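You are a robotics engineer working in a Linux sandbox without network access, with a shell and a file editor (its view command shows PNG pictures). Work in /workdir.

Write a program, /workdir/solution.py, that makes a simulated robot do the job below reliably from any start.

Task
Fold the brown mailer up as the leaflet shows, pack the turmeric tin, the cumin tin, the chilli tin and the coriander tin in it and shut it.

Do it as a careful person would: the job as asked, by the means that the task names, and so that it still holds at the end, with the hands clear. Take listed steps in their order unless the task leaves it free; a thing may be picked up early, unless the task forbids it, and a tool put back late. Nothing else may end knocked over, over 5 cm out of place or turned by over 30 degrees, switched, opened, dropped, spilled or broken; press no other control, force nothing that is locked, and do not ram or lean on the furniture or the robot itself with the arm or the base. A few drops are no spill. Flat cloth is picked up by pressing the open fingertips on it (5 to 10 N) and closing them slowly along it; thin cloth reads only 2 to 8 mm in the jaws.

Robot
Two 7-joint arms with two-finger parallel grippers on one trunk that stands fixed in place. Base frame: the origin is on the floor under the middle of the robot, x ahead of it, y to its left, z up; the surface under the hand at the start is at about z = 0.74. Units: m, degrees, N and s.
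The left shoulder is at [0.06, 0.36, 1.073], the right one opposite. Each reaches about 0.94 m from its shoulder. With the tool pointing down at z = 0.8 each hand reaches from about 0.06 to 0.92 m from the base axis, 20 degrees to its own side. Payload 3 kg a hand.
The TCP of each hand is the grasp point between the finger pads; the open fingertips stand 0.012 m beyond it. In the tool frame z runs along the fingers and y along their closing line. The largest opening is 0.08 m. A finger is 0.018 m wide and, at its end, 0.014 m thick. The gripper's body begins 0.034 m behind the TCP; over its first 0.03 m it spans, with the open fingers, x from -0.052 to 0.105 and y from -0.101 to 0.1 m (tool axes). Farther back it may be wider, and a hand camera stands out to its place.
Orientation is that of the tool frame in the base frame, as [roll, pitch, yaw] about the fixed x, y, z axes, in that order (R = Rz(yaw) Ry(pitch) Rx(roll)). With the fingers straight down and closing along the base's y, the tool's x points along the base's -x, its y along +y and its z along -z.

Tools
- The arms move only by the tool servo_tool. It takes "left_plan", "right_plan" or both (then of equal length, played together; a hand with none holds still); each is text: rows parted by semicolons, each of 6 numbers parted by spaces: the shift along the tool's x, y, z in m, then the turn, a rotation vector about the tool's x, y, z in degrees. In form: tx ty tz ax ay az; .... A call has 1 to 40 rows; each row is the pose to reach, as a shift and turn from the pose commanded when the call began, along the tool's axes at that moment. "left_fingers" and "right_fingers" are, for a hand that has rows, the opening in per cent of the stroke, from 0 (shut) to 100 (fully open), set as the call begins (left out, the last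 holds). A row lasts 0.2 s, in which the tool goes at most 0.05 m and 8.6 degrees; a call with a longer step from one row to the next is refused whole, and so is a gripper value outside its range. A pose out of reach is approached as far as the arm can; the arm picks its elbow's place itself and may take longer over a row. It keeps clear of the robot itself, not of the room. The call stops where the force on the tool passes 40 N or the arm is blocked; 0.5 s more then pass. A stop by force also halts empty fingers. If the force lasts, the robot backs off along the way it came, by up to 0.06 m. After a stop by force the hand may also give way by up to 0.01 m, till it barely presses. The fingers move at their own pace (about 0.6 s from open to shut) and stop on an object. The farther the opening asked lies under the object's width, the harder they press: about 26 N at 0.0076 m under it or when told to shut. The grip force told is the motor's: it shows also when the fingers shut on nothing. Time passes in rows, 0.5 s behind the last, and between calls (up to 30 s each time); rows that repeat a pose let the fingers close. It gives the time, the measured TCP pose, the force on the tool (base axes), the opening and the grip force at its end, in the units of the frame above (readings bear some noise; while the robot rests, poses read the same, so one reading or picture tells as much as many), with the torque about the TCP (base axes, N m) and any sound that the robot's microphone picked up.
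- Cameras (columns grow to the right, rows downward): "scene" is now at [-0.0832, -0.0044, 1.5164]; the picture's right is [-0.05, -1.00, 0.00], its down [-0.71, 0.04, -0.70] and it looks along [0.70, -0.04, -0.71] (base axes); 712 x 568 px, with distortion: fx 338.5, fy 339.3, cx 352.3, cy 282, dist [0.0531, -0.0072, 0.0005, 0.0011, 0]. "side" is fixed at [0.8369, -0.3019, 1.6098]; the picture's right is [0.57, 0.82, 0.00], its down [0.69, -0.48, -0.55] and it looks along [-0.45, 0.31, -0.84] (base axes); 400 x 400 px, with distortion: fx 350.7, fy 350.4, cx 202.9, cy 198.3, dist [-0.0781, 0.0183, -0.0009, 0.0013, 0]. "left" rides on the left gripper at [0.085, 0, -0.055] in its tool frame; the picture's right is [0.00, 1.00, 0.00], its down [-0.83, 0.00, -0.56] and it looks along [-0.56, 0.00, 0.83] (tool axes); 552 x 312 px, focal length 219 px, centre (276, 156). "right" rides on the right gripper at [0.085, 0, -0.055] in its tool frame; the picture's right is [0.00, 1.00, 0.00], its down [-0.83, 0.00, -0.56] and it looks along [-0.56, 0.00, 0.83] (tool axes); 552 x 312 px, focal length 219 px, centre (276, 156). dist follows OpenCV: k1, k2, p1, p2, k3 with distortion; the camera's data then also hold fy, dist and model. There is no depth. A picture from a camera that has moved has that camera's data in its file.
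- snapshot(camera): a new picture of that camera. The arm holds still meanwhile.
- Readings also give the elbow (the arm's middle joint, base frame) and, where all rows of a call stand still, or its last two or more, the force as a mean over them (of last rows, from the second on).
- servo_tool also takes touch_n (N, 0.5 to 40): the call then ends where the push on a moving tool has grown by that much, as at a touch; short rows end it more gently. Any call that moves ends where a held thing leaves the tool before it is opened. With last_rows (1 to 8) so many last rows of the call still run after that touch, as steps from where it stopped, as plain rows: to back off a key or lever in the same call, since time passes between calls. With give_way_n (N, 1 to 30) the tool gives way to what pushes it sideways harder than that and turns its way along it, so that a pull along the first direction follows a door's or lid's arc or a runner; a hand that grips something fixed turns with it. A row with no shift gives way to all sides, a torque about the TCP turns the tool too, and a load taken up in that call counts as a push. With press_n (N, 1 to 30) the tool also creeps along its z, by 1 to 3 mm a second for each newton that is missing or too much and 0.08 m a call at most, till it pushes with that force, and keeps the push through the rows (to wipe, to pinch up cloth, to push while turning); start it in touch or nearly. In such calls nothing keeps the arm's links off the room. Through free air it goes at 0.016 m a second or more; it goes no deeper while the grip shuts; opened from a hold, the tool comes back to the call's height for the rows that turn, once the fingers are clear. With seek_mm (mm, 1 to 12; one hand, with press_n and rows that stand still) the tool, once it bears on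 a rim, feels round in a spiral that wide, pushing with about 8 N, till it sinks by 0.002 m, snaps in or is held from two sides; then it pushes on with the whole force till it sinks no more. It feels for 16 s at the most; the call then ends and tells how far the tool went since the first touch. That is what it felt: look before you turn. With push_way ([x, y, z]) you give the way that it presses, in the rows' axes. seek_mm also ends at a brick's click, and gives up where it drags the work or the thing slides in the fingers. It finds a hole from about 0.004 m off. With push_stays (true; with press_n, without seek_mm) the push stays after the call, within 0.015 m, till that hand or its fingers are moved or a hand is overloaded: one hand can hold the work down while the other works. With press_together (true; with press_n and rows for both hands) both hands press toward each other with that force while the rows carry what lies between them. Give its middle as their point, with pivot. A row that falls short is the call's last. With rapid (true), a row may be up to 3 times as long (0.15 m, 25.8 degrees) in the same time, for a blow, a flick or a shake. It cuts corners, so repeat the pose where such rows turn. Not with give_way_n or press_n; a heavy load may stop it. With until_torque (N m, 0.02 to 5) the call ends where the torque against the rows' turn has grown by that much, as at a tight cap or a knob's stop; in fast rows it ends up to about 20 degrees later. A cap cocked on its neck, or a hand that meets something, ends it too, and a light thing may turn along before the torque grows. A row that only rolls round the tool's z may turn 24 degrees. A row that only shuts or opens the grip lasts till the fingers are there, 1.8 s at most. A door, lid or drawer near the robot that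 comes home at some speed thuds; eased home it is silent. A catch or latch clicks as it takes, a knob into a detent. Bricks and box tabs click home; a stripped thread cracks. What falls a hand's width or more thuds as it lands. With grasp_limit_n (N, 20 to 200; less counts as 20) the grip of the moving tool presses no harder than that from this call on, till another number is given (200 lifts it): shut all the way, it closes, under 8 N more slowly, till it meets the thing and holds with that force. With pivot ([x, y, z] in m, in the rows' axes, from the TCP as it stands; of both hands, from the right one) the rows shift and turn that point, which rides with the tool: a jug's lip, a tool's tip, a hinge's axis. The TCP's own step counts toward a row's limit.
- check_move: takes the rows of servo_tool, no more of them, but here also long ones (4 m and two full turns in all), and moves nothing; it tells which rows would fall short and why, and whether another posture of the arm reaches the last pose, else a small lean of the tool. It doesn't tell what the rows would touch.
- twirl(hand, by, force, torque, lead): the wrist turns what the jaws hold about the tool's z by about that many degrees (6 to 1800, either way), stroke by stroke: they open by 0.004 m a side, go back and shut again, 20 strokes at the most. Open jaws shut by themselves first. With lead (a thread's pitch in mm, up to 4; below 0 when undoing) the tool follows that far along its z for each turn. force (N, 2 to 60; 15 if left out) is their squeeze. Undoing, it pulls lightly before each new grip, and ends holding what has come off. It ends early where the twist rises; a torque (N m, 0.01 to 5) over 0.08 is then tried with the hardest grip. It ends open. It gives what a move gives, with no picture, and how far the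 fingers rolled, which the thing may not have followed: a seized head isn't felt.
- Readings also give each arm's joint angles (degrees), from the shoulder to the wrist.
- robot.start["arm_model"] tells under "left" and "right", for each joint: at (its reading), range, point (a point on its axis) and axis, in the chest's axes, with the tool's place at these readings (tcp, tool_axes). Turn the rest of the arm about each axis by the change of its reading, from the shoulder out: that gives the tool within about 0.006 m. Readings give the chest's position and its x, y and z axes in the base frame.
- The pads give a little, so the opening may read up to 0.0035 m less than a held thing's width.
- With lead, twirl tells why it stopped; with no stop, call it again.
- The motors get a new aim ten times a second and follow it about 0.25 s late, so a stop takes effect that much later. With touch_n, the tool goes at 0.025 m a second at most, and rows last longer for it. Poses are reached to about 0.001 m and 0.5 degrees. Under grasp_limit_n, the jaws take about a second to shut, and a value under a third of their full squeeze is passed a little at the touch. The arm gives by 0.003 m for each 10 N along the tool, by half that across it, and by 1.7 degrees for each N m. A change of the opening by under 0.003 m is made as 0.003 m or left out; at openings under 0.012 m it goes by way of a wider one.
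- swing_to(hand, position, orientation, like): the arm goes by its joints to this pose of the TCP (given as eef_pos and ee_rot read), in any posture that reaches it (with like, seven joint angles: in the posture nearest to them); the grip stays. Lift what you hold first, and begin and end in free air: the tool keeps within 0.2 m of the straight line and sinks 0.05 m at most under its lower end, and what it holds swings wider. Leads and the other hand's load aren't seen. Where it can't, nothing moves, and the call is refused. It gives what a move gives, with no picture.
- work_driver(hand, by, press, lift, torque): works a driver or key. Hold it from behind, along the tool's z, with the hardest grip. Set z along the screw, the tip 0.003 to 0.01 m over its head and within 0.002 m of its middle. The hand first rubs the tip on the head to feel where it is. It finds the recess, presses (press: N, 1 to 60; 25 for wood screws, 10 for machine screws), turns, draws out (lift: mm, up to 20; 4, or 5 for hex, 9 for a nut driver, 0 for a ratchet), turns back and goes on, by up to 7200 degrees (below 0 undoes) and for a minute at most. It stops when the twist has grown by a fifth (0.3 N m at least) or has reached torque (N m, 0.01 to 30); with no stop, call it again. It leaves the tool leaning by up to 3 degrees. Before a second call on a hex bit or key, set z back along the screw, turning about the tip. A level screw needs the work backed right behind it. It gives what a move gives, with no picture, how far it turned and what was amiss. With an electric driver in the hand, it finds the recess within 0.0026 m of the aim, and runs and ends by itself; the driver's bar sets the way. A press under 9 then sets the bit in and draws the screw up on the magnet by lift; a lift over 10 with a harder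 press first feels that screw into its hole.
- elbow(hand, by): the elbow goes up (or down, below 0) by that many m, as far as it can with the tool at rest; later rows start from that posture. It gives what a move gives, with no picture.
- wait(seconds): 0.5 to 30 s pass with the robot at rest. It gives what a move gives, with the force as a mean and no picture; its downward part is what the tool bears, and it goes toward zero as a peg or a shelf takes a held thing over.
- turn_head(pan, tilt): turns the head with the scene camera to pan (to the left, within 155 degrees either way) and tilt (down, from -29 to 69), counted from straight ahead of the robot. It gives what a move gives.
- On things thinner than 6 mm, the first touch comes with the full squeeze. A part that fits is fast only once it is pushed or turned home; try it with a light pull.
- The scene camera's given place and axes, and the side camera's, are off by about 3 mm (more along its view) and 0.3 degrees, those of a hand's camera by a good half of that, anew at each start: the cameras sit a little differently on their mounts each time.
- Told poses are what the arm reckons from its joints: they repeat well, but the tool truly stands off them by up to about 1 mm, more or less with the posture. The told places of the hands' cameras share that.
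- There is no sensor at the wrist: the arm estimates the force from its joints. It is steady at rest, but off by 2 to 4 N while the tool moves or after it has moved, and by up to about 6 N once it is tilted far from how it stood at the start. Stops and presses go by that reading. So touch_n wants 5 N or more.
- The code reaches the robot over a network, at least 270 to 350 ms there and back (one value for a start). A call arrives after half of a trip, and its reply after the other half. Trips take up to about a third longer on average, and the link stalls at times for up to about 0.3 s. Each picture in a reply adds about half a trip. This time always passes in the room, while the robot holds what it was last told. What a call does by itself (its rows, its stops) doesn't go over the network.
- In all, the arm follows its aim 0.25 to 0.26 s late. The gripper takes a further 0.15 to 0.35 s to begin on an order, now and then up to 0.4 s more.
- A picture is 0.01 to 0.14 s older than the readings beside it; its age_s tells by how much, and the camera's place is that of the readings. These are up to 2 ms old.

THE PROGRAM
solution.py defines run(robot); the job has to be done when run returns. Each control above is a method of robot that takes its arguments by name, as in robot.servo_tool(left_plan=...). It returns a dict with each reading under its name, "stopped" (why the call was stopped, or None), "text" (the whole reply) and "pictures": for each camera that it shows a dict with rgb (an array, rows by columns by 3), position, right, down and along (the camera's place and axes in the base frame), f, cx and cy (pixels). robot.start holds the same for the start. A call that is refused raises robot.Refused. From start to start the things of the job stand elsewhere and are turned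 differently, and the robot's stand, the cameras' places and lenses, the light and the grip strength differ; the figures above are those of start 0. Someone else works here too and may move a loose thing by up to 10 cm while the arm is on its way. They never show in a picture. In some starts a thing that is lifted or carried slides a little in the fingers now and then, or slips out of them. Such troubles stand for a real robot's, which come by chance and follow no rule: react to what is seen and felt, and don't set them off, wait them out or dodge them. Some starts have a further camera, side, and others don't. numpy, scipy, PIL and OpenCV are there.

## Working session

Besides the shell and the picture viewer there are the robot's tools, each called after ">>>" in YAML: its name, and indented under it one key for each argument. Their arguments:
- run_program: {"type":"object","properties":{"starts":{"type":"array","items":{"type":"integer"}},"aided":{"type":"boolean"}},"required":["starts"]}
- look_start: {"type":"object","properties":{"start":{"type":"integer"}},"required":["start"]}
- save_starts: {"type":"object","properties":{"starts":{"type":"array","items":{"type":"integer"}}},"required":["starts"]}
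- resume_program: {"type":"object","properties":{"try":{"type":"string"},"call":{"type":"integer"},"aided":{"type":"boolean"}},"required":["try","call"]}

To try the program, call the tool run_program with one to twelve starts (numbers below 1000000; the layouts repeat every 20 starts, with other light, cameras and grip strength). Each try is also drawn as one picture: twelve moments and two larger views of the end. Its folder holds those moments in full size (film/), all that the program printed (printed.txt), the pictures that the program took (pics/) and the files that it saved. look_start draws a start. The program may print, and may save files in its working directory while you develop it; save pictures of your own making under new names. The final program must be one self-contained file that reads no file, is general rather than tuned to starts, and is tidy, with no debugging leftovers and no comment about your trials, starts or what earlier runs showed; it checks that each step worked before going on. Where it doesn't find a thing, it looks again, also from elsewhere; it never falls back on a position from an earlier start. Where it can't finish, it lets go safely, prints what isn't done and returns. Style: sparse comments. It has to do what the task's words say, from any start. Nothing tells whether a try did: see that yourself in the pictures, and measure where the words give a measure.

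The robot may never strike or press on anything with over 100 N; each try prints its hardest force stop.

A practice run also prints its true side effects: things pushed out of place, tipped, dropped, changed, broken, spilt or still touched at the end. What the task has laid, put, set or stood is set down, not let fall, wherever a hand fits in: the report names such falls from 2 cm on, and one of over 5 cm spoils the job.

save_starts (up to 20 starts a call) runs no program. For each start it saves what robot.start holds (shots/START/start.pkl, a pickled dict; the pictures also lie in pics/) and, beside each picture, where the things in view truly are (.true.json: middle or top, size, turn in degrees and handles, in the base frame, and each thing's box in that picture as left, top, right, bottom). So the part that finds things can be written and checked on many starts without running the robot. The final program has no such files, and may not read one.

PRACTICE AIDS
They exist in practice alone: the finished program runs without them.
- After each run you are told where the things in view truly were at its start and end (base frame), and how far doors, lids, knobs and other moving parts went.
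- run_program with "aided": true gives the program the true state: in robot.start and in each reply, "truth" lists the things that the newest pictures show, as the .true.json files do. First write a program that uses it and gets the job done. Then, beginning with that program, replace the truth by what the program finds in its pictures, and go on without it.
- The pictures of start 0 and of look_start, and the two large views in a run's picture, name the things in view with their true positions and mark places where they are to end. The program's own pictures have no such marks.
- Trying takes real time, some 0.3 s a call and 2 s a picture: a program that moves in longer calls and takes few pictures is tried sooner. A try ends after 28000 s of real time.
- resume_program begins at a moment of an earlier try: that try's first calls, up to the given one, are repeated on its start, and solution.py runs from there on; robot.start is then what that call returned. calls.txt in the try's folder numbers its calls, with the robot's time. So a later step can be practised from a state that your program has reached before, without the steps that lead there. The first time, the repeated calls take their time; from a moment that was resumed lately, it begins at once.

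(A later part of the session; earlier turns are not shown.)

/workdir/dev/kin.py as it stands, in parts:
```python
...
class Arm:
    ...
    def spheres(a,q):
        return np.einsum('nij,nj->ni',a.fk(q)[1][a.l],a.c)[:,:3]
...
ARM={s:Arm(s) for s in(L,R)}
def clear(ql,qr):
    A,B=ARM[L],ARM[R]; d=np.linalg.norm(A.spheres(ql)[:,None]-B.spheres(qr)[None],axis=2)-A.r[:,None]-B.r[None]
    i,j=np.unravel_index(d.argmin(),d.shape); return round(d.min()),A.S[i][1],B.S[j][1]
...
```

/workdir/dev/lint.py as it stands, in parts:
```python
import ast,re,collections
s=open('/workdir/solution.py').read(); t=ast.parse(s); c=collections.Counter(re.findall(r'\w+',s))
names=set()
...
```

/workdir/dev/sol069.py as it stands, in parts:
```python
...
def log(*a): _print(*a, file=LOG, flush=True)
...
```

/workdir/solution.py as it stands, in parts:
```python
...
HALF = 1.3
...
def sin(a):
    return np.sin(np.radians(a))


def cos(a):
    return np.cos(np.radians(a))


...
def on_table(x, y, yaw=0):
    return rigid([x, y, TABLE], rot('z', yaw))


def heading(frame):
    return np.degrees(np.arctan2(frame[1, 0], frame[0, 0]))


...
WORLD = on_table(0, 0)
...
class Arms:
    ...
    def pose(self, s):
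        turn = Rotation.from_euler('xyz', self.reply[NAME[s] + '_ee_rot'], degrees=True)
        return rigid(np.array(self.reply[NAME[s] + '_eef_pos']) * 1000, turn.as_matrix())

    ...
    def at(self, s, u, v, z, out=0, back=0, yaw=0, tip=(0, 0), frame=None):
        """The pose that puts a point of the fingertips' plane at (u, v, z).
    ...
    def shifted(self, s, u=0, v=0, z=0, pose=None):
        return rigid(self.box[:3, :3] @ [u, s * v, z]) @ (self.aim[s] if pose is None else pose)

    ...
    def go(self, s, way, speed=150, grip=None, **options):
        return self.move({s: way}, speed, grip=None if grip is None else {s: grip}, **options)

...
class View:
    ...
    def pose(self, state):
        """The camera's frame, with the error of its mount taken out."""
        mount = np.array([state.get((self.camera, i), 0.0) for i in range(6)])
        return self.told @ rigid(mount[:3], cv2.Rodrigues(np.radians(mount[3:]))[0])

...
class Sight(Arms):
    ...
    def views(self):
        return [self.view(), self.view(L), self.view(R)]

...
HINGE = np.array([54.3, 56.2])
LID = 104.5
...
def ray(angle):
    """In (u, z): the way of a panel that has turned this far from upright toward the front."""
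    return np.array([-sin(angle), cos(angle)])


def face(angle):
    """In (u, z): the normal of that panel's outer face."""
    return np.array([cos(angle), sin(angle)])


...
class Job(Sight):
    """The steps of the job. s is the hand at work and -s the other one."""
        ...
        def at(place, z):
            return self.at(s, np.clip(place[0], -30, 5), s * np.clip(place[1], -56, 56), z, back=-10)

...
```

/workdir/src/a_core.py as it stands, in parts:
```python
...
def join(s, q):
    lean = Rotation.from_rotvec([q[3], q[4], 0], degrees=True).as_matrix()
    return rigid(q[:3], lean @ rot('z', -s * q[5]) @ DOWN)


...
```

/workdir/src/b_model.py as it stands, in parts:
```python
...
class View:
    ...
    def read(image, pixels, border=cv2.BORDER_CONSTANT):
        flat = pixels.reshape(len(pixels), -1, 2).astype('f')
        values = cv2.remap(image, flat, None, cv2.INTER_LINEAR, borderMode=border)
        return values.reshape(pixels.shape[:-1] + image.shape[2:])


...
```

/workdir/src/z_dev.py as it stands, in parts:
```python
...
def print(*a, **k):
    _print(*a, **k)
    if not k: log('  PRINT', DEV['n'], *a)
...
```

View /tmp/ends.png

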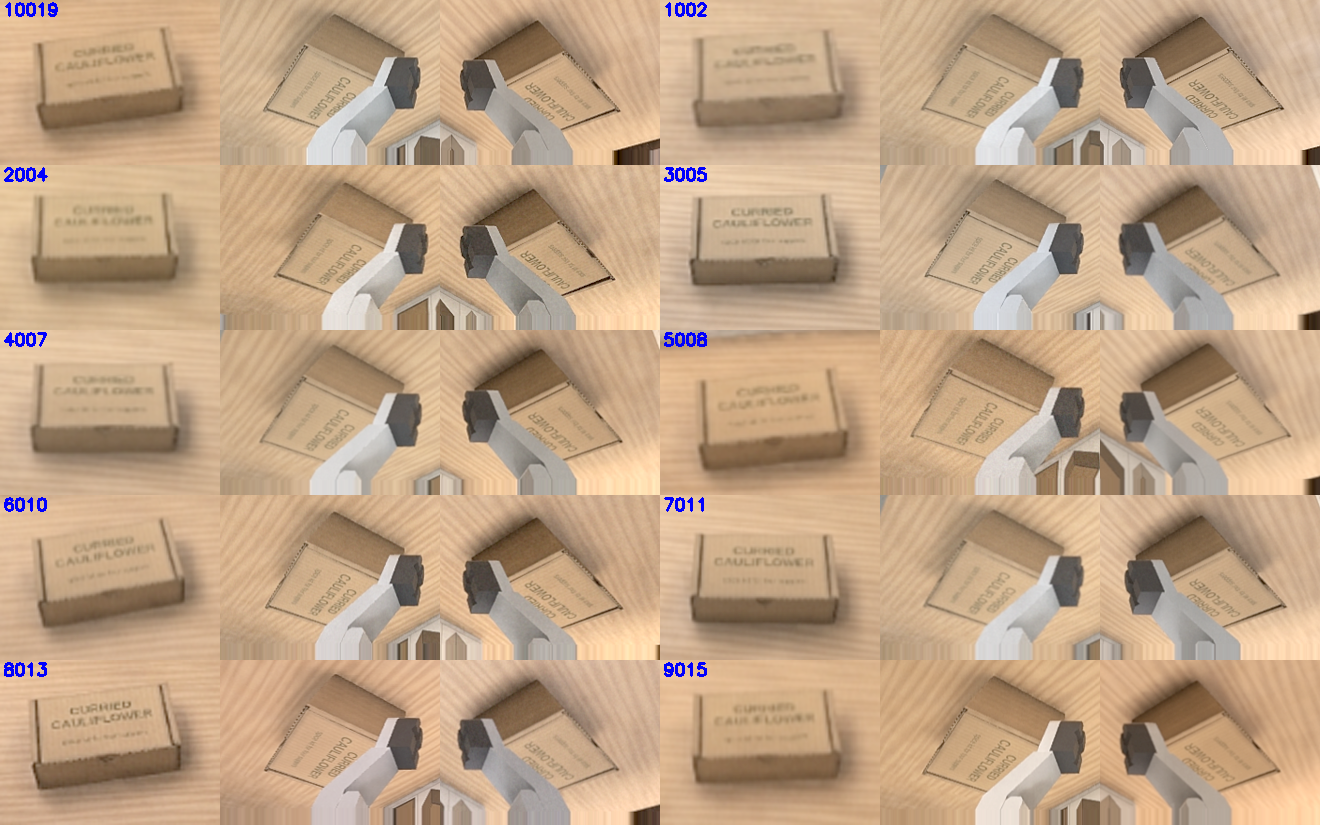

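```bash
cd /workdir; python3 - <<'E'
import json,glob,numpy as np,re
for r in sorted(glob.glob('/workdir/runs/07[67]*')):
    D=[json.loads(l) for l in open(r+'/joints.jsonl')]
    E=[d for d in D if d['where'] and d['where'][0].startswith('shut_lid')]
    if len(E)<4: continue
    f=lambda d,h:','.join(str(round(x)) for x in d[h+'_force'])
    e=re.findall(r'ease_wing.*llw=(\d+)',open(r+'/log.txt').read())
    print(r[-2:],'R',*[f(d,'right') for d in E[:4]],'| L',*[f(d,'left') for d in E[1:4]],'| j1',round(E[1]['left_joint angles'][0]),round(E[1]['right_joint angles'][0]),e)
E
grep -c . runs/079_start2004/calls.txt; ls runs/079_start2004
```

```text
12 R -4,-2,19 -1,-1,16 -1,-2,14 -1,-2,15 | L -5,3,6 1,4,3 -2,2,5 | j1 49 8 ['91']
20 R -3,-1,20 -2,-1,19 -2,-1,19 -2,-1,19 | L -2,0,7 2,0,1 2,0,2 | j1 42 9 ['90']
22 R -3,1,19 -2,1,18 -2,1,18 -2,1,18 | L -3,1,6 5,0,3 3,-1,3 | j1 44 15 ['84']
24 R -4,0,16 -5,-1,17 -4,-1,16 -4,-1,16 | L -7,1,8 2,0,2 0,-1,2 | j1 46 9 ['85']
25 R -4,-1,14 -3,-1,13 -3,-2,13 -3,-2,13 | L -3,2,6 1,1,2 0,1,2 | j1 49 8 ['91']
27 R -5,-1,16 -4,0,15 -4,-1,16 -4,0,15 | L -2,4,4 2,4,1 0,2,4 | j1 50 9 []
29 R -3,1,16 -2,1,15 -3,0,16 -3,1,16 | L -4,1,5 3,0,2 -1,0,4 | j1 48 10 []
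30 R -4,1,14 -3,0,13 -2,0,13 -2,0,13 | L -1,2,5 4,0,1 3,-1,3 | j1 43 8 ['89']
31 R -3,2,18 -3,1,19 -2,1,18 -2,1,18 | L -3,2,7 2,1,2 0,1,4 | j1 43 8 ['90']
23 R -2,1,18 -1,2,17 -2,1,18 -2,2,18 | L -4,0,6 1,2,0 1,0,3 | j1 47 17 ['84']
28 R -4,0,16 -2,0,16 -2,0,16 -2,0,16 | L -2,2,6 4,1,0 1,2,3 | j1 45 9 ['88']
33 R -2,-2,16 -1,-2,16 -2,-2,16 -2,-2,16 | L -2,0,4 3,2,2 3,-1,4 | j1 43 8 ['85']
34 R -6,-3,18 -4,-3,17 -4,-3,17 -4,-3,17 | L -4,2,5 3,1,0 0,0,3 | j1 44 9 ['86']
35 R -4,0,18 -3,0,17 -3,0,18 -3,0,17 | L -4,2,6 2,1,1 2,0,2 | j1 47 13 ['86']
39 R -6,0,13 -5,0,13 -6,0,14 -5,0,12 | L -5,2,8 2,0,2 -1,-2,4 | j1 48 14 ['91']
46 R -2,-2,12 -1,-2,12 -2,-2,12 -2,-2,12 | L -6,-1,4 0,-1,0 -1,-3,3 | j1 45 8 ['86']
552
calls.txt
film
film.png
pics
printed.txt
solution.py
```

```bash
cd /workdir && cp dev/final_v1.py solution.py && cat >> solution.py <<'E'

def run(robot):
    j = Job(robot); s = L; gap, tuck = 43.5, 112
    def on_top(a, reach, back):
        u, z = HINGE + reach * ray(a) + HALF * face(a)
        return j.at(s, u, -15, z, back=back, out=8, yaw=90, tip=(9, gap / 2))
    def straddle(a):
        back = np.interp(a, [0, 50, 72], [25, 0, -12])
        front = HALF * face(a) + gap * np.array([-cos(back), sin(back)]) - LID * ray(a)
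        return on_top(a, (HALF - front @ face(a + tuck)) / (ray(a) @ face(a + tuck)), back)
    first = -3; u, z = 48 * ray(first / 2 - 18)
    F = j.pose(L) @ inv(j.shifted(s, u, 0, z, straddle(first))) @ WORLD
    j.box = on_table(F[0, 3], F[1, 3], heading(F)); print(F[:3, 3].round(1), round(heading(F), 1))
    def show(t):
        r = j.reply; T = {x['name'][13:]: round(x['now']) for x in r.get('truth', []) if 'now' in x}
        print(t, np.round(r['left_force']), np.round(r['right_force']), r['left_joint angles'], r['right_joint angles'], [T.get(k) for k in ('lid', 'tuck flap', 'left lid wing', 'right lid wing')], bool(r.get('stopped')))
    show('s'); u, z = 25 * ray(first / 2 - 18)
    j.go(s, [j.shifted(s, u, 0, z, straddle(first))] + [straddle(a) for a in np.linspace(first, 43, 12)], 30, soft=True); show(43)
    for a in (50, 55, 60, 64, 68, 72):
        ok = j.go(s, straddle(a), 30, soft=True); show(a)
        if not ok: break
    j.views()
E
```

```text
(no output)
```

>>> resume_program:
  try: "079_start2004"
  call: 503
  aided: true

```text
start 2004: the program ran to its end; ended at 1029 s after 8 calls; force stops 0; side effects: kit lid is still touched; kit flap is still touched; kit right side is still touched; picture: runs/080_start2004/film.png
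truly, at the start (base frame, m): brown mailer middle [0.402, 0.088, 0.741], turned -113.0 degrees; turmeric tin middle [0.572, 0.368, 0.753], turned -122.0 degrees; brown mailer inside top [0.406, 0.086, 0.743], turned -113.0 degrees; cumin tin middle [0.619, 0.251, 0.753], turned -28.0 degrees; chilli tin middle [0.557, -0.293, 0.753], turned 26.0 degrees; coriander tin middle [0.582, -0.162, 0.753], turned 177.0 degrees; brown mailer left inner wall middle [0.475, 0.255, 0.741], turned to 0.0 degrees (shut 90.0, open 0.0); brown mailer left wall top middle [0.463, 0.227, 0.741], turned to 0.0 degrees (shut 90.0, open 0.0); brown mailer left outer wall middle [0.45, 0.199, 0.741], turned to -0.0 degrees (shut 90.0, open 0.0); brown mailer left front ear middle [0.374, 0.224, 0.741], turned to -0.0 degrees (shut 90.0, open 0.0); brown mailer left back ear middle [0.521, 0.16, 0.741], turned to 0.0 degrees (shut 90.0, open 0.0); brown mailer right lid wing middle [0.511, -0.07, 0.741], turned to 0.0 degrees (shut 90.0, open 0.0); brown mailer tuck flap middle [0.621, -0.007, 0.741], turned to -0.0 degrees (shut 90.0, open 0.0); leaflet middle [0.781, 0.02, 0.887], turned -90.0 degrees; brown mailer left lid wing middle [0.592, 0.117, 0.741], turned to 0.0 degrees (shut 90.0, open 0.0); brown mailer right back ear middle [0.431, -0.048, 0.741], turned to 0.0 degrees (shut 90.0, open 0.0)
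truly, at the end (base frame, m): brown mailer middle [0.51, 0.004, 0.741], turned -88.0 degrees; turmeric tin middle [0.489, 0.034, 0.756], turned -90.0 degrees; brown mailer inside top [0.514, 0.005, 0.743], turned -88.0 degrees; cumin tin middle [0.534, 0.038, 0.756], turned 13.0 degrees; chilli tin middle [0.491, -0.025, 0.756], turned -2.0 degrees; coriander tin middle [0.537, -0.022, 0.756], turned 126.0 degrees; brown mailer right wall top middle [0.514, -0.086, 0.796], turned to 90.6 degrees (shut 90.0, open 0.0); brown mailer right lid wing middle [0.51, -0.078, 0.803], turned to 88.0 degrees (shut 90.0, open 0.0); brown mailer tuck flap middle [0.464, 0.003, 0.82], turned to 101.9 degrees (shut 90.0, open 0.0); brown mailer right outer wall middle [0.514, -0.089, 0.769], turned to 89.5 degrees (shut 90.0, open 0.0); brown mailer right inner wall middle [0.513, -0.082, 0.769], turned to 88.7 degrees (shut 90.0, open 0.0); brown mailer lid middle [0.517, 0.005, 0.82], turned to 62.7 degrees (shut 90.0, open 0.0); brown mailer right front ear middle [0.483, -0.087, 0.768], turned to 89.5 degrees (shut 90.0, open 0.0); brown mailer right back ear middle [0.544, -0.084, 0.767], turned to 89.5 degrees (shut 90.0, open 0.0); brown mailer front wall middle [0.456, 0.002, 0.769], turned to 89.5 degrees (shut 90.0, open 0.0); brown mailer back wall middle [0.564, 0.007, 0.769], turned to 90.5 degrees (shut 90.0, open 0.0)
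truly, parts that move: brown mailer left inner wall turns from 90 (shut) to 0 (open) degrees: 0 at the start, 0 to 104.9 on the way, 88.1 at the end; brown mailer left wall top turns from 90 (shut) to 0 (open) degrees: 0 at the start, -0.1 to 98.5 on the way, 91.1 at the end; brown mailer left outer wall turns from 90 (shut) to 0 (open) degrees: -0 at the start, -0.2 to 90.5 on the way, 89.5 at the end; brown mailer left front ear turns from 90 (shut) to 0 (open) degrees: -0 at the start, -17.9 to 159.2 on the way, 89.5 at the end; brown mailer left back ear turns from 90 (shut) to 0 (open) degrees: 0 at the start, -3.6 to 125.2 on the way, 89.5 at the end; brown mailer right lid wing turns from 90 (shut) to 0 (open) degrees: 0 at the start, 0 to 164.3 on the way, 88 at the end; brown mailer tuck flap turns from 90 (shut) to 0 (open) degrees: -0 at the start, -1.8 to 109.3 on the way, 101.9 at the end; brown mailer left lid wing turns from 90 (shut) to 0 (open) degrees: 0 at the start, 0 to 172 on the way, 86.7 at the end
[507.2   4.6 740. ] 1.9
s [-2. -1.  1.] [-4. -2. 18.] [19.6, 33.2, 13.8, 91.4, 12.9, 73.5, -63.0] [12.5, 24.2, 14.0, 133.3, 73.6, 27.9, -135.5] [1, 55, None, 88] False
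43 [-0.  1.  5.] [-4. -2. 18.] [28.8, 23.1, 10.6, 122.9, 8.1, 32.1, -56.8] [12.5, 24.2, 14.0, 133.3, 73.5, 27.9, -135.5] [40, 109, 87, 88] False
50 [-3.  2.  7.] [-3. -2. 18.] [31.0, 22.6, 9.3, 125.9, 5.7, 26.4, -54.0] [12.5, 24.2, 14.0, 133.3, 73.5, 27.8, -135.4] [47, 108, None, 88] False
55 [-4.  2.  7.] [-3. -2. 18.] [33.2, 22.6, 7.6, 127.8, 3.4, 22.3, -51.2] [12.5, 24.2, 14.0, 133.3, 73.5, 27.8, -135.4] [52, 107, None, 88] False
60 [-4.  3.  7.] [-3. -2. 18.] [35.8, 22.8, 5.4, 129.6, 0.8, 18.2, -47.9] [12.5, 24.2, 14.0, 133.3, 73.5, 27.8, -135.4] [58, 105, None, 88] False
64 [-2.  0.  3.] [-2. -0.  0.] [38.9, 23.0, 2.5, 131.0, -2.0, 14.7, -44.5] [12.5, 24.1, 14.0, 133.3, 73.5, 27.9, -135.4] [63, 102, None, 88] True
```

```bash
cd /workdir && cp solution.py dev/probe_shut.py && cp dev/final_v1.py solution.py && cd dev && python3 - <<'E'
from kin import *
import json,glob
qr=np.array([12.5, 24.1, 14.0, 133.3, 73.5, 27.9, -135.4])
for ql in ([35.8, 22.8, 5.4, 129.6, 0.8, 18.2, -47.9],[38.9, 23.0, 2.5, 131.0, -2.0, 14.7, -44.5]):
    A,B=ARM[L],ARM[R]; d=np.linalg.norm(A.spheres(ql)[:,None]-B.spheres(qr)[None],axis=2)-A.r[:,None]-B.r[None]; best={}
    for i in range(len(A.S)):
        for j in range(len(B.S)): k=(A.S[i][1],B.S[j][1]); best[k]=min(best.get(k,999),round(d[i,j]))
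    print(sorted(best.items(),key=lambda x:x[1])[:4])
o=[]
for r in sorted(glob.glob('/workdir/runs/07[67]*')):
    E=[d for d in map(json.loads,open(r+'/joints.jsonl')) if d['where'] and d['where'][0].startswith('shut_lid')]
    if len(E)>3: o.append([clear(d['left_joint angles'],d['right_joint angles'])[0] for d in E[1:4]])
print(o)
E
cat ../runs/080_start2004/calls.txt | tail -5; ls ../runs/080_start2004/pics | grep png | tail -4
```

```text
[(('box', 'box'), 30), (('l6', 'bulge'), 43), (('l6top', 'bulge'), 43), (('l7', 'bulge'), 43)]
[(('box', 'box'), 30), (('l6', 'bulge'), 46), (('l6top', 'bulge'), 47), (('l7', 'bulge'), 47)]
[[30, 40, 40], [30, 38, 38], [29, 38, 38], [30, 38, 38], [29, 38, 38], [29, 37, 37], [28, 37, 37], [31, 41, 39], [30, 38, 37], [29, 37, 37], [30, 39, 38], [28, 37, 37], [28, 37, 37], [29, 38, 38], [30, 39, 38], [30, 38, 38]]
507 1025.8 s servo_tool
508 1027.6 s servo_tool
509 1027.9 s snapshot
510 1028.5 s snapshot
511 1029.0 s snapshot
561_scene.png
562_left.png
563_right.png
```

```bash
cd /workdir && python3 - <<'E'
import cv2,numpy as np
a=[cv2.imread(f'/workdir/runs/080_start2004/pics/{n}.png') for n in('561_scene','562_left','563_right')]
s=cv2.resize(a[0][110:380,200:500],(693,624),interpolation=cv2.INTER_CUBIC)
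cv2.imwrite('/tmp/m.png',np.hstack([s,np.vstack(a[1:])]))
s=open('/workdir/dev/probe_shut.py').read()
s=s.replace("r['left_joint angles'], r['right_joint angles'], [T","r['right_eef_pos'], [T").replace("bool(r.get('stopped')))","(r.get('stopped') or '')[:150])").replace("        if not ok: break\n    j.views()\n","")
open('/workdir/solution.py','w').write(s)
E
```

```text
(no output)
```

View /tmp/m.png

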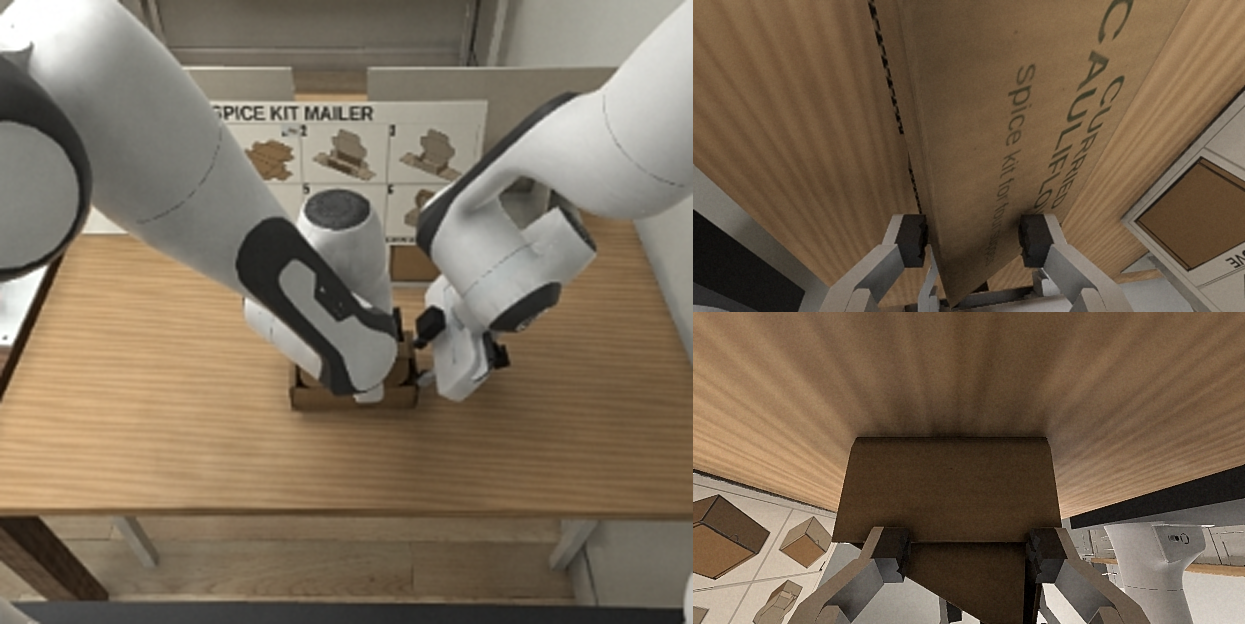

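>>> resume_program:
  try: "079_start2004"
  call: 503
  aided: true

```text
start 2004: the program ran to its end; ended at 1030 s after 7 calls; force stops 0; side effects: kit lid is still touched; kit flap is still touched; kit right side is still touched; picture: runs/081_start2004/film.png
truly, at the start (base frame, m): brown mailer middle [0.402, 0.088, 0.741], turned -113.0 degrees; turmeric tin middle [0.572, 0.368, 0.753], turned -122.0 degrees; brown mailer inside top [0.406, 0.086, 0.743], turned -113.0 degrees; cumin tin middle [0.619, 0.251, 0.753], turned -28.0 degrees; chilli tin middle [0.557, -0.293, 0.753], turned 26.0 degrees; coriander tin middle [0.582, -0.162, 0.753], turned 177.0 degrees; brown mailer left inner wall middle [0.475, 0.255, 0.741], turned to 0.0 degrees (shut 90.0, open 0.0); brown mailer left wall top middle [0.463, 0.227, 0.741], turned to 0.0 degrees (shut 90.0, open 0.0); brown mailer left outer wall middle [0.45, 0.199, 0.741], turned to -0.0 degrees (shut 90.0, open 0.0); brown mailer left front ear middle [0.374, 0.224, 0.741], turned to -0.0 degrees (shut 90.0, open 0.0); brown mailer left back ear middle [0.521, 0.16, 0.741], turned to 0.0 degrees (shut 90.0, open 0.0); brown mailer right lid wing middle [0.511, -0.07, 0.741], turned to 0.0 degrees (shut 90.0, open 0.0); brown mailer tuck flap middle [0.621, -0.007, 0.741], turned to -0.0 degrees (shut 90.0, open 0.0); leaflet middle [0.781, 0.02, 0.887], turned -90.0 degrees; brown mailer left lid wing middle [0.592, 0.117, 0.741], turned to 0.0 degrees (shut 90.0, open 0.0); brown mailer right back ear middle [0.431, -0.048, 0.741], turned to 0.0 degrees (shut 90.0, open 0.0)
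truly, at the end (base frame, m): brown mailer middle [0.513, 0.005, 0.741], turned -88.0 degrees; turmeric tin middle [0.491, 0.035, 0.756], turned -89.0 degrees; brown mailer inside top [0.517, 0.005, 0.743], turned -88.0 degrees; cumin tin middle [0.537, 0.039, 0.756], turned 13.0 degrees; chilli tin middle [0.494, -0.025, 0.756], turned -2.0 degrees; coriander tin middle [0.54, -0.021, 0.756], turned 126.0 degrees; brown mailer right wall top middle [0.516, -0.085, 0.796], turned to 90.6 degrees (shut 90.0, open 0.0); brown mailer right lid wing middle [0.512, -0.078, 0.793], turned to 88.3 degrees (shut 90.0, open 0.0); brown mailer tuck flap middle [0.464, 0.003, 0.803], turned to 101.5 degrees (shut 90.0, open 0.0); brown mailer right outer wall middle [0.516, -0.089, 0.769], turned to 89.5 degrees (shut 90.0, open 0.0); brown mailer right inner wall middle [0.516, -0.081, 0.769], turned to 88.7 degrees (shut 90.0, open 0.0); brown mailer lid middle [0.516, 0.005, 0.812], turned to 72.4 degrees (shut 90.0, open 0.0); brown mailer right front ear middle [0.486, -0.086, 0.768], turned to 89.5 degrees (shut 90.0, open 0.0); brown mailer front wall middle [0.459, 0.003, 0.769], turned to 89.4 degrees (shut 90.0, open 0.0); brown mailer back wall middle [0.566, 0.007, 0.769], turned to 90.7 degrees (shut 90.0, open 0.0); brown mailer left lid wing middle [0.506, 0.087, 0.793], turned to 88.3 degrees (shut 90.0, open 0.0)
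truly, parts that move: brown mailer left inner wall turns from 90 (shut) to 0 (open) degrees: 0 at the start, 0 to 0 on the way, 0 at the end; brown mailer left wall top turns from 90 (shut) to 0 (open) degrees: 0 at the start, 0 to 0 on the way, 0 at the end; brown mailer left outer wall turns from 90 (shut) to 0 (open) degrees: -0 at the start, -0 to -0 on the way, -0 at the end; brown mailer left front ear turns from 90 (shut) to 0 (open) degrees: -0 at the start, -0 to -0 on the way, -0 at the end; brown mailer left back ear turns from 90 (shut) to 0 (open) degrees: 0 at the start, 0 to 0 on the way, 0 at the end; brown mailer right lid wing turns from 90 (shut) to 0 (open) degrees: 0 at the start, 0 to 88.3 on the way, 88.3 at the end; brown mailer tuck flap turns from 90 (shut) to 0 (open) degrees: -0 at the start, -0 to 115.6 on the way, 101.5 at the end; brown mailer left lid wing turns from 90 (shut) to 0 (open) degrees: 0 at the start, 0 to 88.3 on the way, 88.3 at the end
[507.2   4.6 740. ] 1.9
s [-2. -1.  1.] [-4. -2. 18.] [0.5033, -0.1004, 0.8045] [1, 55, 84, 88] 
43 [-1.  1.  6.] [-4. -2. 18.] [0.5034, -0.1003, 0.8045] [41, 116, 87, 88] 
50 [-2.  2.  6.] [-4. -3. 19.] [0.5034, -0.1004, 0.8045] [47, 109, 88, 88] 
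55 [-4.  2.  7.] [-3. -2. 17.] [0.5035, -0.1004, 0.8045] [52, 109, 88, 88] 
60 [-2.  2.  7.] [-3. -2. 17.] [0.5035, -0.1004, 0.8045] [57, 107, 88, 88] 
64 [-5.  2.  8.] [-3. -2. 18.] [0.5035, -0.1004, 0.8044] [62, 106, 88, 88] 
68 [-2.  2.  4.] [-2. -1.  2.] [0.5036, -0.1008, 0.8051] [65, 104, 88, 88] stopped in row 1 (left hand): the held thing left the tool; the commanded pose is now the measured one
72 [-3.  1.  5.] [-1. -2.  1.] [0.5034, -0.1007, 0.8044] [72, 102, 88, 88]
```

```bash
cd /workdir
python3 - <<'E'
s=open('/workdir/dev/probe_shut.py').read()
s=s[:s.index("    def show(t):")]+'''    def show(t):
        r = j.reply; T = {x['name'][13:]: x for x in r.get('truth', [])}; n = lambda k: T[k]['now'] if k in T else np.nan
        tip = HINGE + LID * ray(n('lid')) + 49 * ray(n('lid') + n('tuck flap'))
        print(t, np.round(r['left_force']), np.round(r['right_force']), [T[k]['pivot'][0] for k in ('front wall', 'back wall', 'right outer wall') if k in T], n('lid'), n('tuck flap'), n('back wall'), tip.round(1), (r.get('stopped') or '')[:90])
    show('s'); u, z = 25 * ray(first / 2 - 18)
    j.go(s, [j.shifted(s, u, 0, z, straddle(first))] + [straddle(a) for a in np.linspace(first, 72, 19)[:-2]], 30, soft=True); show(64)
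    j.go(s, [straddle(68), straddle(72)], 30, soft=True); show(72)
'''
open('/workdir/dev/probe_shut.py','w').write(s); open('/workdir/solution.py','w').write(s)
E
grep -h "shut_lid l" runs/07[67]*/log.txt | grep -o "off\[[^]]*\]" | tr '\n' ' '
```

```text
off[-12.7   6.2   8.5] off[ 2.5 -0.1  0.1] off[-1.4 -0.5  0.6] 
```

>>> resume_program:
  try: "079_start2004"
  call: 503
  aided: true

```text
start 2004: the program ran to its end; ended at 1024 s after 2 calls; force stops 0; side effects: kit lid is still touched; kit flap is still touched; kit right side is still touched; kit right roll is still touched; picture: runs/082_start2004/film.png
truly, at the start (base frame, m): brown mailer middle [0.402, 0.088, 0.741], turned -113.0 degrees; turmeric tin middle [0.572, 0.368, 0.753], turned -122.0 degrees; brown mailer inside top [0.406, 0.086, 0.743], turned -113.0 degrees; cumin tin middle [0.619, 0.251, 0.753], turned -28.0 degrees; chilli tin middle [0.557, -0.293, 0.753], turned 26.0 degrees; coriander tin middle [0.582, -0.162, 0.753], turned 177.0 degrees; brown mailer left inner wall middle [0.475, 0.255, 0.741], turned to 0.0 degrees (shut 90.0, open 0.0); brown mailer left wall top middle [0.463, 0.227, 0.741], turned to 0.0 degrees (shut 90.0, open 0.0); brown mailer left outer wall middle [0.45, 0.199, 0.741], turned to -0.0 degrees (shut 90.0, open 0.0); brown mailer left front ear middle [0.374, 0.224, 0.741], turned to -0.0 degrees (shut 90.0, open 0.0); brown mailer left back ear middle [0.521, 0.16, 0.741], turned to 0.0 degrees (shut 90.0, open 0.0); brown mailer right lid wing middle [0.511, -0.07, 0.741], turned to 0.0 degrees (shut 90.0, open 0.0); brown mailer tuck flap middle [0.621, -0.007, 0.741], turned to -0.0 degrees (shut 90.0, open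 0.0); leaflet middle [0.781, 0.02, 0.887], turned -90.0 degrees; brown mailer left lid wing middle [0.592, 0.117, 0.741], turned to 0.0 degrees (shut 90.0, open 0.0); brown mailer right back ear middle [0.431, -0.048, 0.741], turned to 0.0 degrees (shut 90.0, open 0.0)
truly, at the end (base frame, m): brown mailer middle [0.509, 0.004, 0.741], turned -88.0 degrees; turmeric tin middle [0.488, 0.034, 0.756], turned -90.0 degrees; brown mailer inside top [0.513, 0.004, 0.743], turned -88.0 degrees; cumin tin middle [0.534, 0.037, 0.756], turned 13.0 degrees; chilli tin middle [0.491, -0.026, 0.756], turned -2.0 degrees; coriander tin middle [0.537, -0.022, 0.756], turned 126.0 degrees; brown mailer right wall top middle [0.513, -0.086, 0.796], turned to 90.6 degrees (shut 90.0, open 0.0); brown mailer right lid wing middle [0.51, -0.078, 0.795], turned to 88.3 degrees (shut 90.0, open 0.0); brown mailer tuck flap middle [0.462, 0.002, 0.806], turned to 103.0 degrees (shut 90.0, open 0.0); brown mailer right outer wall middle [0.513, -0.089, 0.769], turned to 89.5 degrees (shut 90.0, open 0.0); brown mailer right inner wall middle [0.512, -0.082, 0.769], turned to 88.7 degrees (shut 90.0, open 0.0); brown mailer lid middle [0.514, 0.004, 0.813], turned to 71.6 degrees (shut 90.0, open 0.0); brown mailer right front ear middle [0.482, -0.087, 0.768], turned to 89.5 degrees (shut 90.0, open 0.0); brown mailer front wall middle [0.455, 0.002, 0.769], turned to 89.5 degrees (shut 90.0, open 0.0); brown mailer back wall middle [0.563, 0.006, 0.769], turned to 89.8 degrees (shut 90.0, open 0.0); brown mailer left lid wing middle [0.503, 0.087, 0.795], turned to 88.3 degrees (shut 90.0, open 0.0)
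truly, parts that move: brown mailer left inner wall turns from 90 (shut) to 0 (open) degrees: 0 at the start, 0 to 0 on the way, 0 at the end; brown mailer left wall top turns from 90 (shut) to 0 (open) degrees: 0 at the start, 0 to 0 on the way, 0 at the end; brown mailer left outer wall turns from 90 (shut) to 0 (open) degrees: -0 at the start, -0 to -0 on the way, -0 at the end; brown mailer left front ear turns from 90 (shut) to 0 (open) degrees: -0 at the start, -0 to -0 on the way, -0 at the end; brown mailer left back ear turns from 90 (shut) to 0 (open) degrees: 0 at the start, 0 to 0 on the way, 0 at the end; brown mailer right lid wing turns from 90 (shut) to 0 (open) degrees: 0 at the start, 0 to 88.3 on the way, 88.3 at the end; brown mailer tuck flap turns from 90 (shut) to 0 (open) degrees: -0 at the start, -0 to 105.4 on the way, 103 at the end; brown mailer left lid wing turns from 90 (shut) to 0 (open) degrees: 0 at the start, 0 to 88.3 on the way, 88.3 at the end
[507.2   4.6 740. ] 1.9
s [-2. -1.  1.] [-4. -2. 18.] [0.455, 0.563, 0.513] 1.3 54.9 89.5 [ 11.2 187.9] 
64 [-3.  1.  7.] [-3. -2. 18.] [0.455, 0.563, 0.513] 61.6 105.4 90.8 [-48.6  58.2] 
72 [-6.  1.  5.] [-4. -2. 18.] [0.455, 0.563, 0.513] 71.6 103.1 89.8 [-49.4  40.4]
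```

```bash
cd /workdir && cp dev/final_v1.py solution.py
```

```text
(no output)
```

```bash
cd /workdir && cmp solution.py dev/final_v1.py && echo same && wc solution.py && ls dev src
```

```text
same
 1384  8427 65433 solution.py
dev:
b.py
b_truth_old.py
c_steps_067.py
c_steps_069.py
card.py
d1.py
d2.py
data.py
dry.py
dry2.py
dry2.sh
e1.py
ed.py
ends.py
ev.py
exp061.py
expA.txt
expB.txt
final_v1.py
fitshape.py
fp.py
fp2.py
fp3.py
grid.py
jl.py
kin.py
last.sh
lg.sh
lib0.py
lint.py
lq.py
mk.sh
pm.py
probe_shut.py
rl.py
s1.py
s2.py
show.py
sol069.py
t1.py
t2.py
t3.py
t4.py
t5.py
util.py
v1.py
w1.py
w2.py
x1.py
x2.py
x3.py
x4.py
x5.py
x6.py

src:
a_core.py
b_model.py
b_sight.py
c_steps.py
z_dev.py
## ctx8
dev/b.py sight|final; dev/dry.py EDGE, dev/dry2.py (parking on all layouts) OK
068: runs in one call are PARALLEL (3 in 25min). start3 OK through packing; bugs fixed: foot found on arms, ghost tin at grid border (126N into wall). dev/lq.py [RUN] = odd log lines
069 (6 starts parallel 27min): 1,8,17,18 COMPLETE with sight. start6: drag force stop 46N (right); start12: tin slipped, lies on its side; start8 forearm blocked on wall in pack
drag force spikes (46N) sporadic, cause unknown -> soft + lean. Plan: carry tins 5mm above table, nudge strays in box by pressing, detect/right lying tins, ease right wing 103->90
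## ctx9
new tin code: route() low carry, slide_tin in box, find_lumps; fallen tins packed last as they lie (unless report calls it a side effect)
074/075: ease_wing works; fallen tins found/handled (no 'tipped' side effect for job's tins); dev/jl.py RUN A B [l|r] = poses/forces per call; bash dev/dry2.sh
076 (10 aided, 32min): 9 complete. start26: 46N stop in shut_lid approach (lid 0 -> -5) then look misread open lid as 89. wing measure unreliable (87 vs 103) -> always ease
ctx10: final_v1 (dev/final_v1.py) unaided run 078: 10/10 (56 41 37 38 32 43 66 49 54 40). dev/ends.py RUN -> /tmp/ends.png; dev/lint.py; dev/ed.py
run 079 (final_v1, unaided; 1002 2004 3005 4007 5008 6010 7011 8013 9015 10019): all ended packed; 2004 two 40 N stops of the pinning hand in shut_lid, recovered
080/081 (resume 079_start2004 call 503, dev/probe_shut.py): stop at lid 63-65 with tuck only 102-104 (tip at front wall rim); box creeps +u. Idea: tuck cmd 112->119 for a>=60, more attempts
```

```bash
cd /workdir && grep -n "^def \|^class \|    def " src/c_steps.py
```

```text
10:def ray(angle):
15:def face(angle):
20:def clearance(pose, width, points, loaded=False):
30:class Job(Sight):
33:    def __init__(self, robot):
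37:    def aside(self, s, yaw=45, height=130):
40:    def rest(self, s):
48:    def rest_both(self):
52:    def press(self, s, u, v, cross, grip, **lean):
60:    def tin_pose(self, s, place, z, lean, yaw=0):
63:    def in_box(self, place):
66:    def boxed(self, place):
69:    def stowed(self, place):
73:    def parked(self, place):
76:    def find_tins(self):
88:    def plan_grab(self, s, name, leans):
113:    def grab(self, s, name, leans):
132:    def route(self, s, name, goal):
148:    def bring(self, s, way):
154:    def set_down(self, s, floor=0, limit=np.inf):
163:    def park(self, name):
176:    def park_tins(self):
185:    def slide_tin(self, s, name, slot):
187:        def at(place, z):
196:    def pack(self, name, slot):
197:        def at(u, z):
223:    def pack_tins(self):
245:    def drag_to_edge(self):
259:            def at(s, z, done=0):
274:    def raise_front(self):
275:        def ramp(u, z, lean=30):
278:        def arc(a, r, du=0, dz=0):
300:    def held(self, tilt=0, wall=90, dz=0):
306:    def take_front(self, s, v=60, out=12):
322:    def carry(self, x, y):
329:    def let_go(self):
336:    def hold_front(self, s):
348:    def bend_back(self):
358:    def push_back(self):
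359:        def behind(a, du=0):
376:    def raise_back(self):
395:    def touching(self, s, point, normal, **lean):
401:    def on_ear(self, s, end, a, wall, reach, z, **lean):
406:    def fold_front_ear(self, s):
407:        def at(a):
414:    def fold_back_ear(self, s):
415:        def at(a):
430:    def fold_ear(self, s, end):
442:    def curl(a, reach):
447:    def squeeze_side(self, s, stages):
453:    def roll_side(self, s):
454:        def under(v, z):
457:        def arc(a):
463:        def inner_finger(v, z, offset, out=25):
466:        def tipped(share):
483:    def on_lid(self, s, a):
486:    def prop_lid(self, s):
495:    def leave_lid(self, s):
498:    def lock_side(self, s):
500:        def at(z, roll=0):
503:        def rock(depths, done):
512:        def clicked():
546:    def fold_side(self, s):
570:    def on_wing(self, s, a, offset):
574:    def take_tuck(self, s):
575:        def at(z):
586:    def fold_wing(self, s):
596:    def leave_wing(self, s):
601:    def crease_tuck(self, s):
602:        def at(a, offset, reach):
610:    def fold_flaps(self, s, tuck):
630:    def pin_box(self, s):
631:        def at(z, v=97):
638:    def ease_wing(self, s):
640:        def at(a):
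650:    def shut_lid(self, s, gap=43.5, tuck=112):
652:        def on_top(a, reach, back):
656:        def straddle(a):
672:    def shut(self):
690:    def withdraw(self):
700:    def achieve(self, what, done, action, *arguments):
714:    def folded(self, name, least):
717:    def work(self):
737:def run(robot):
```

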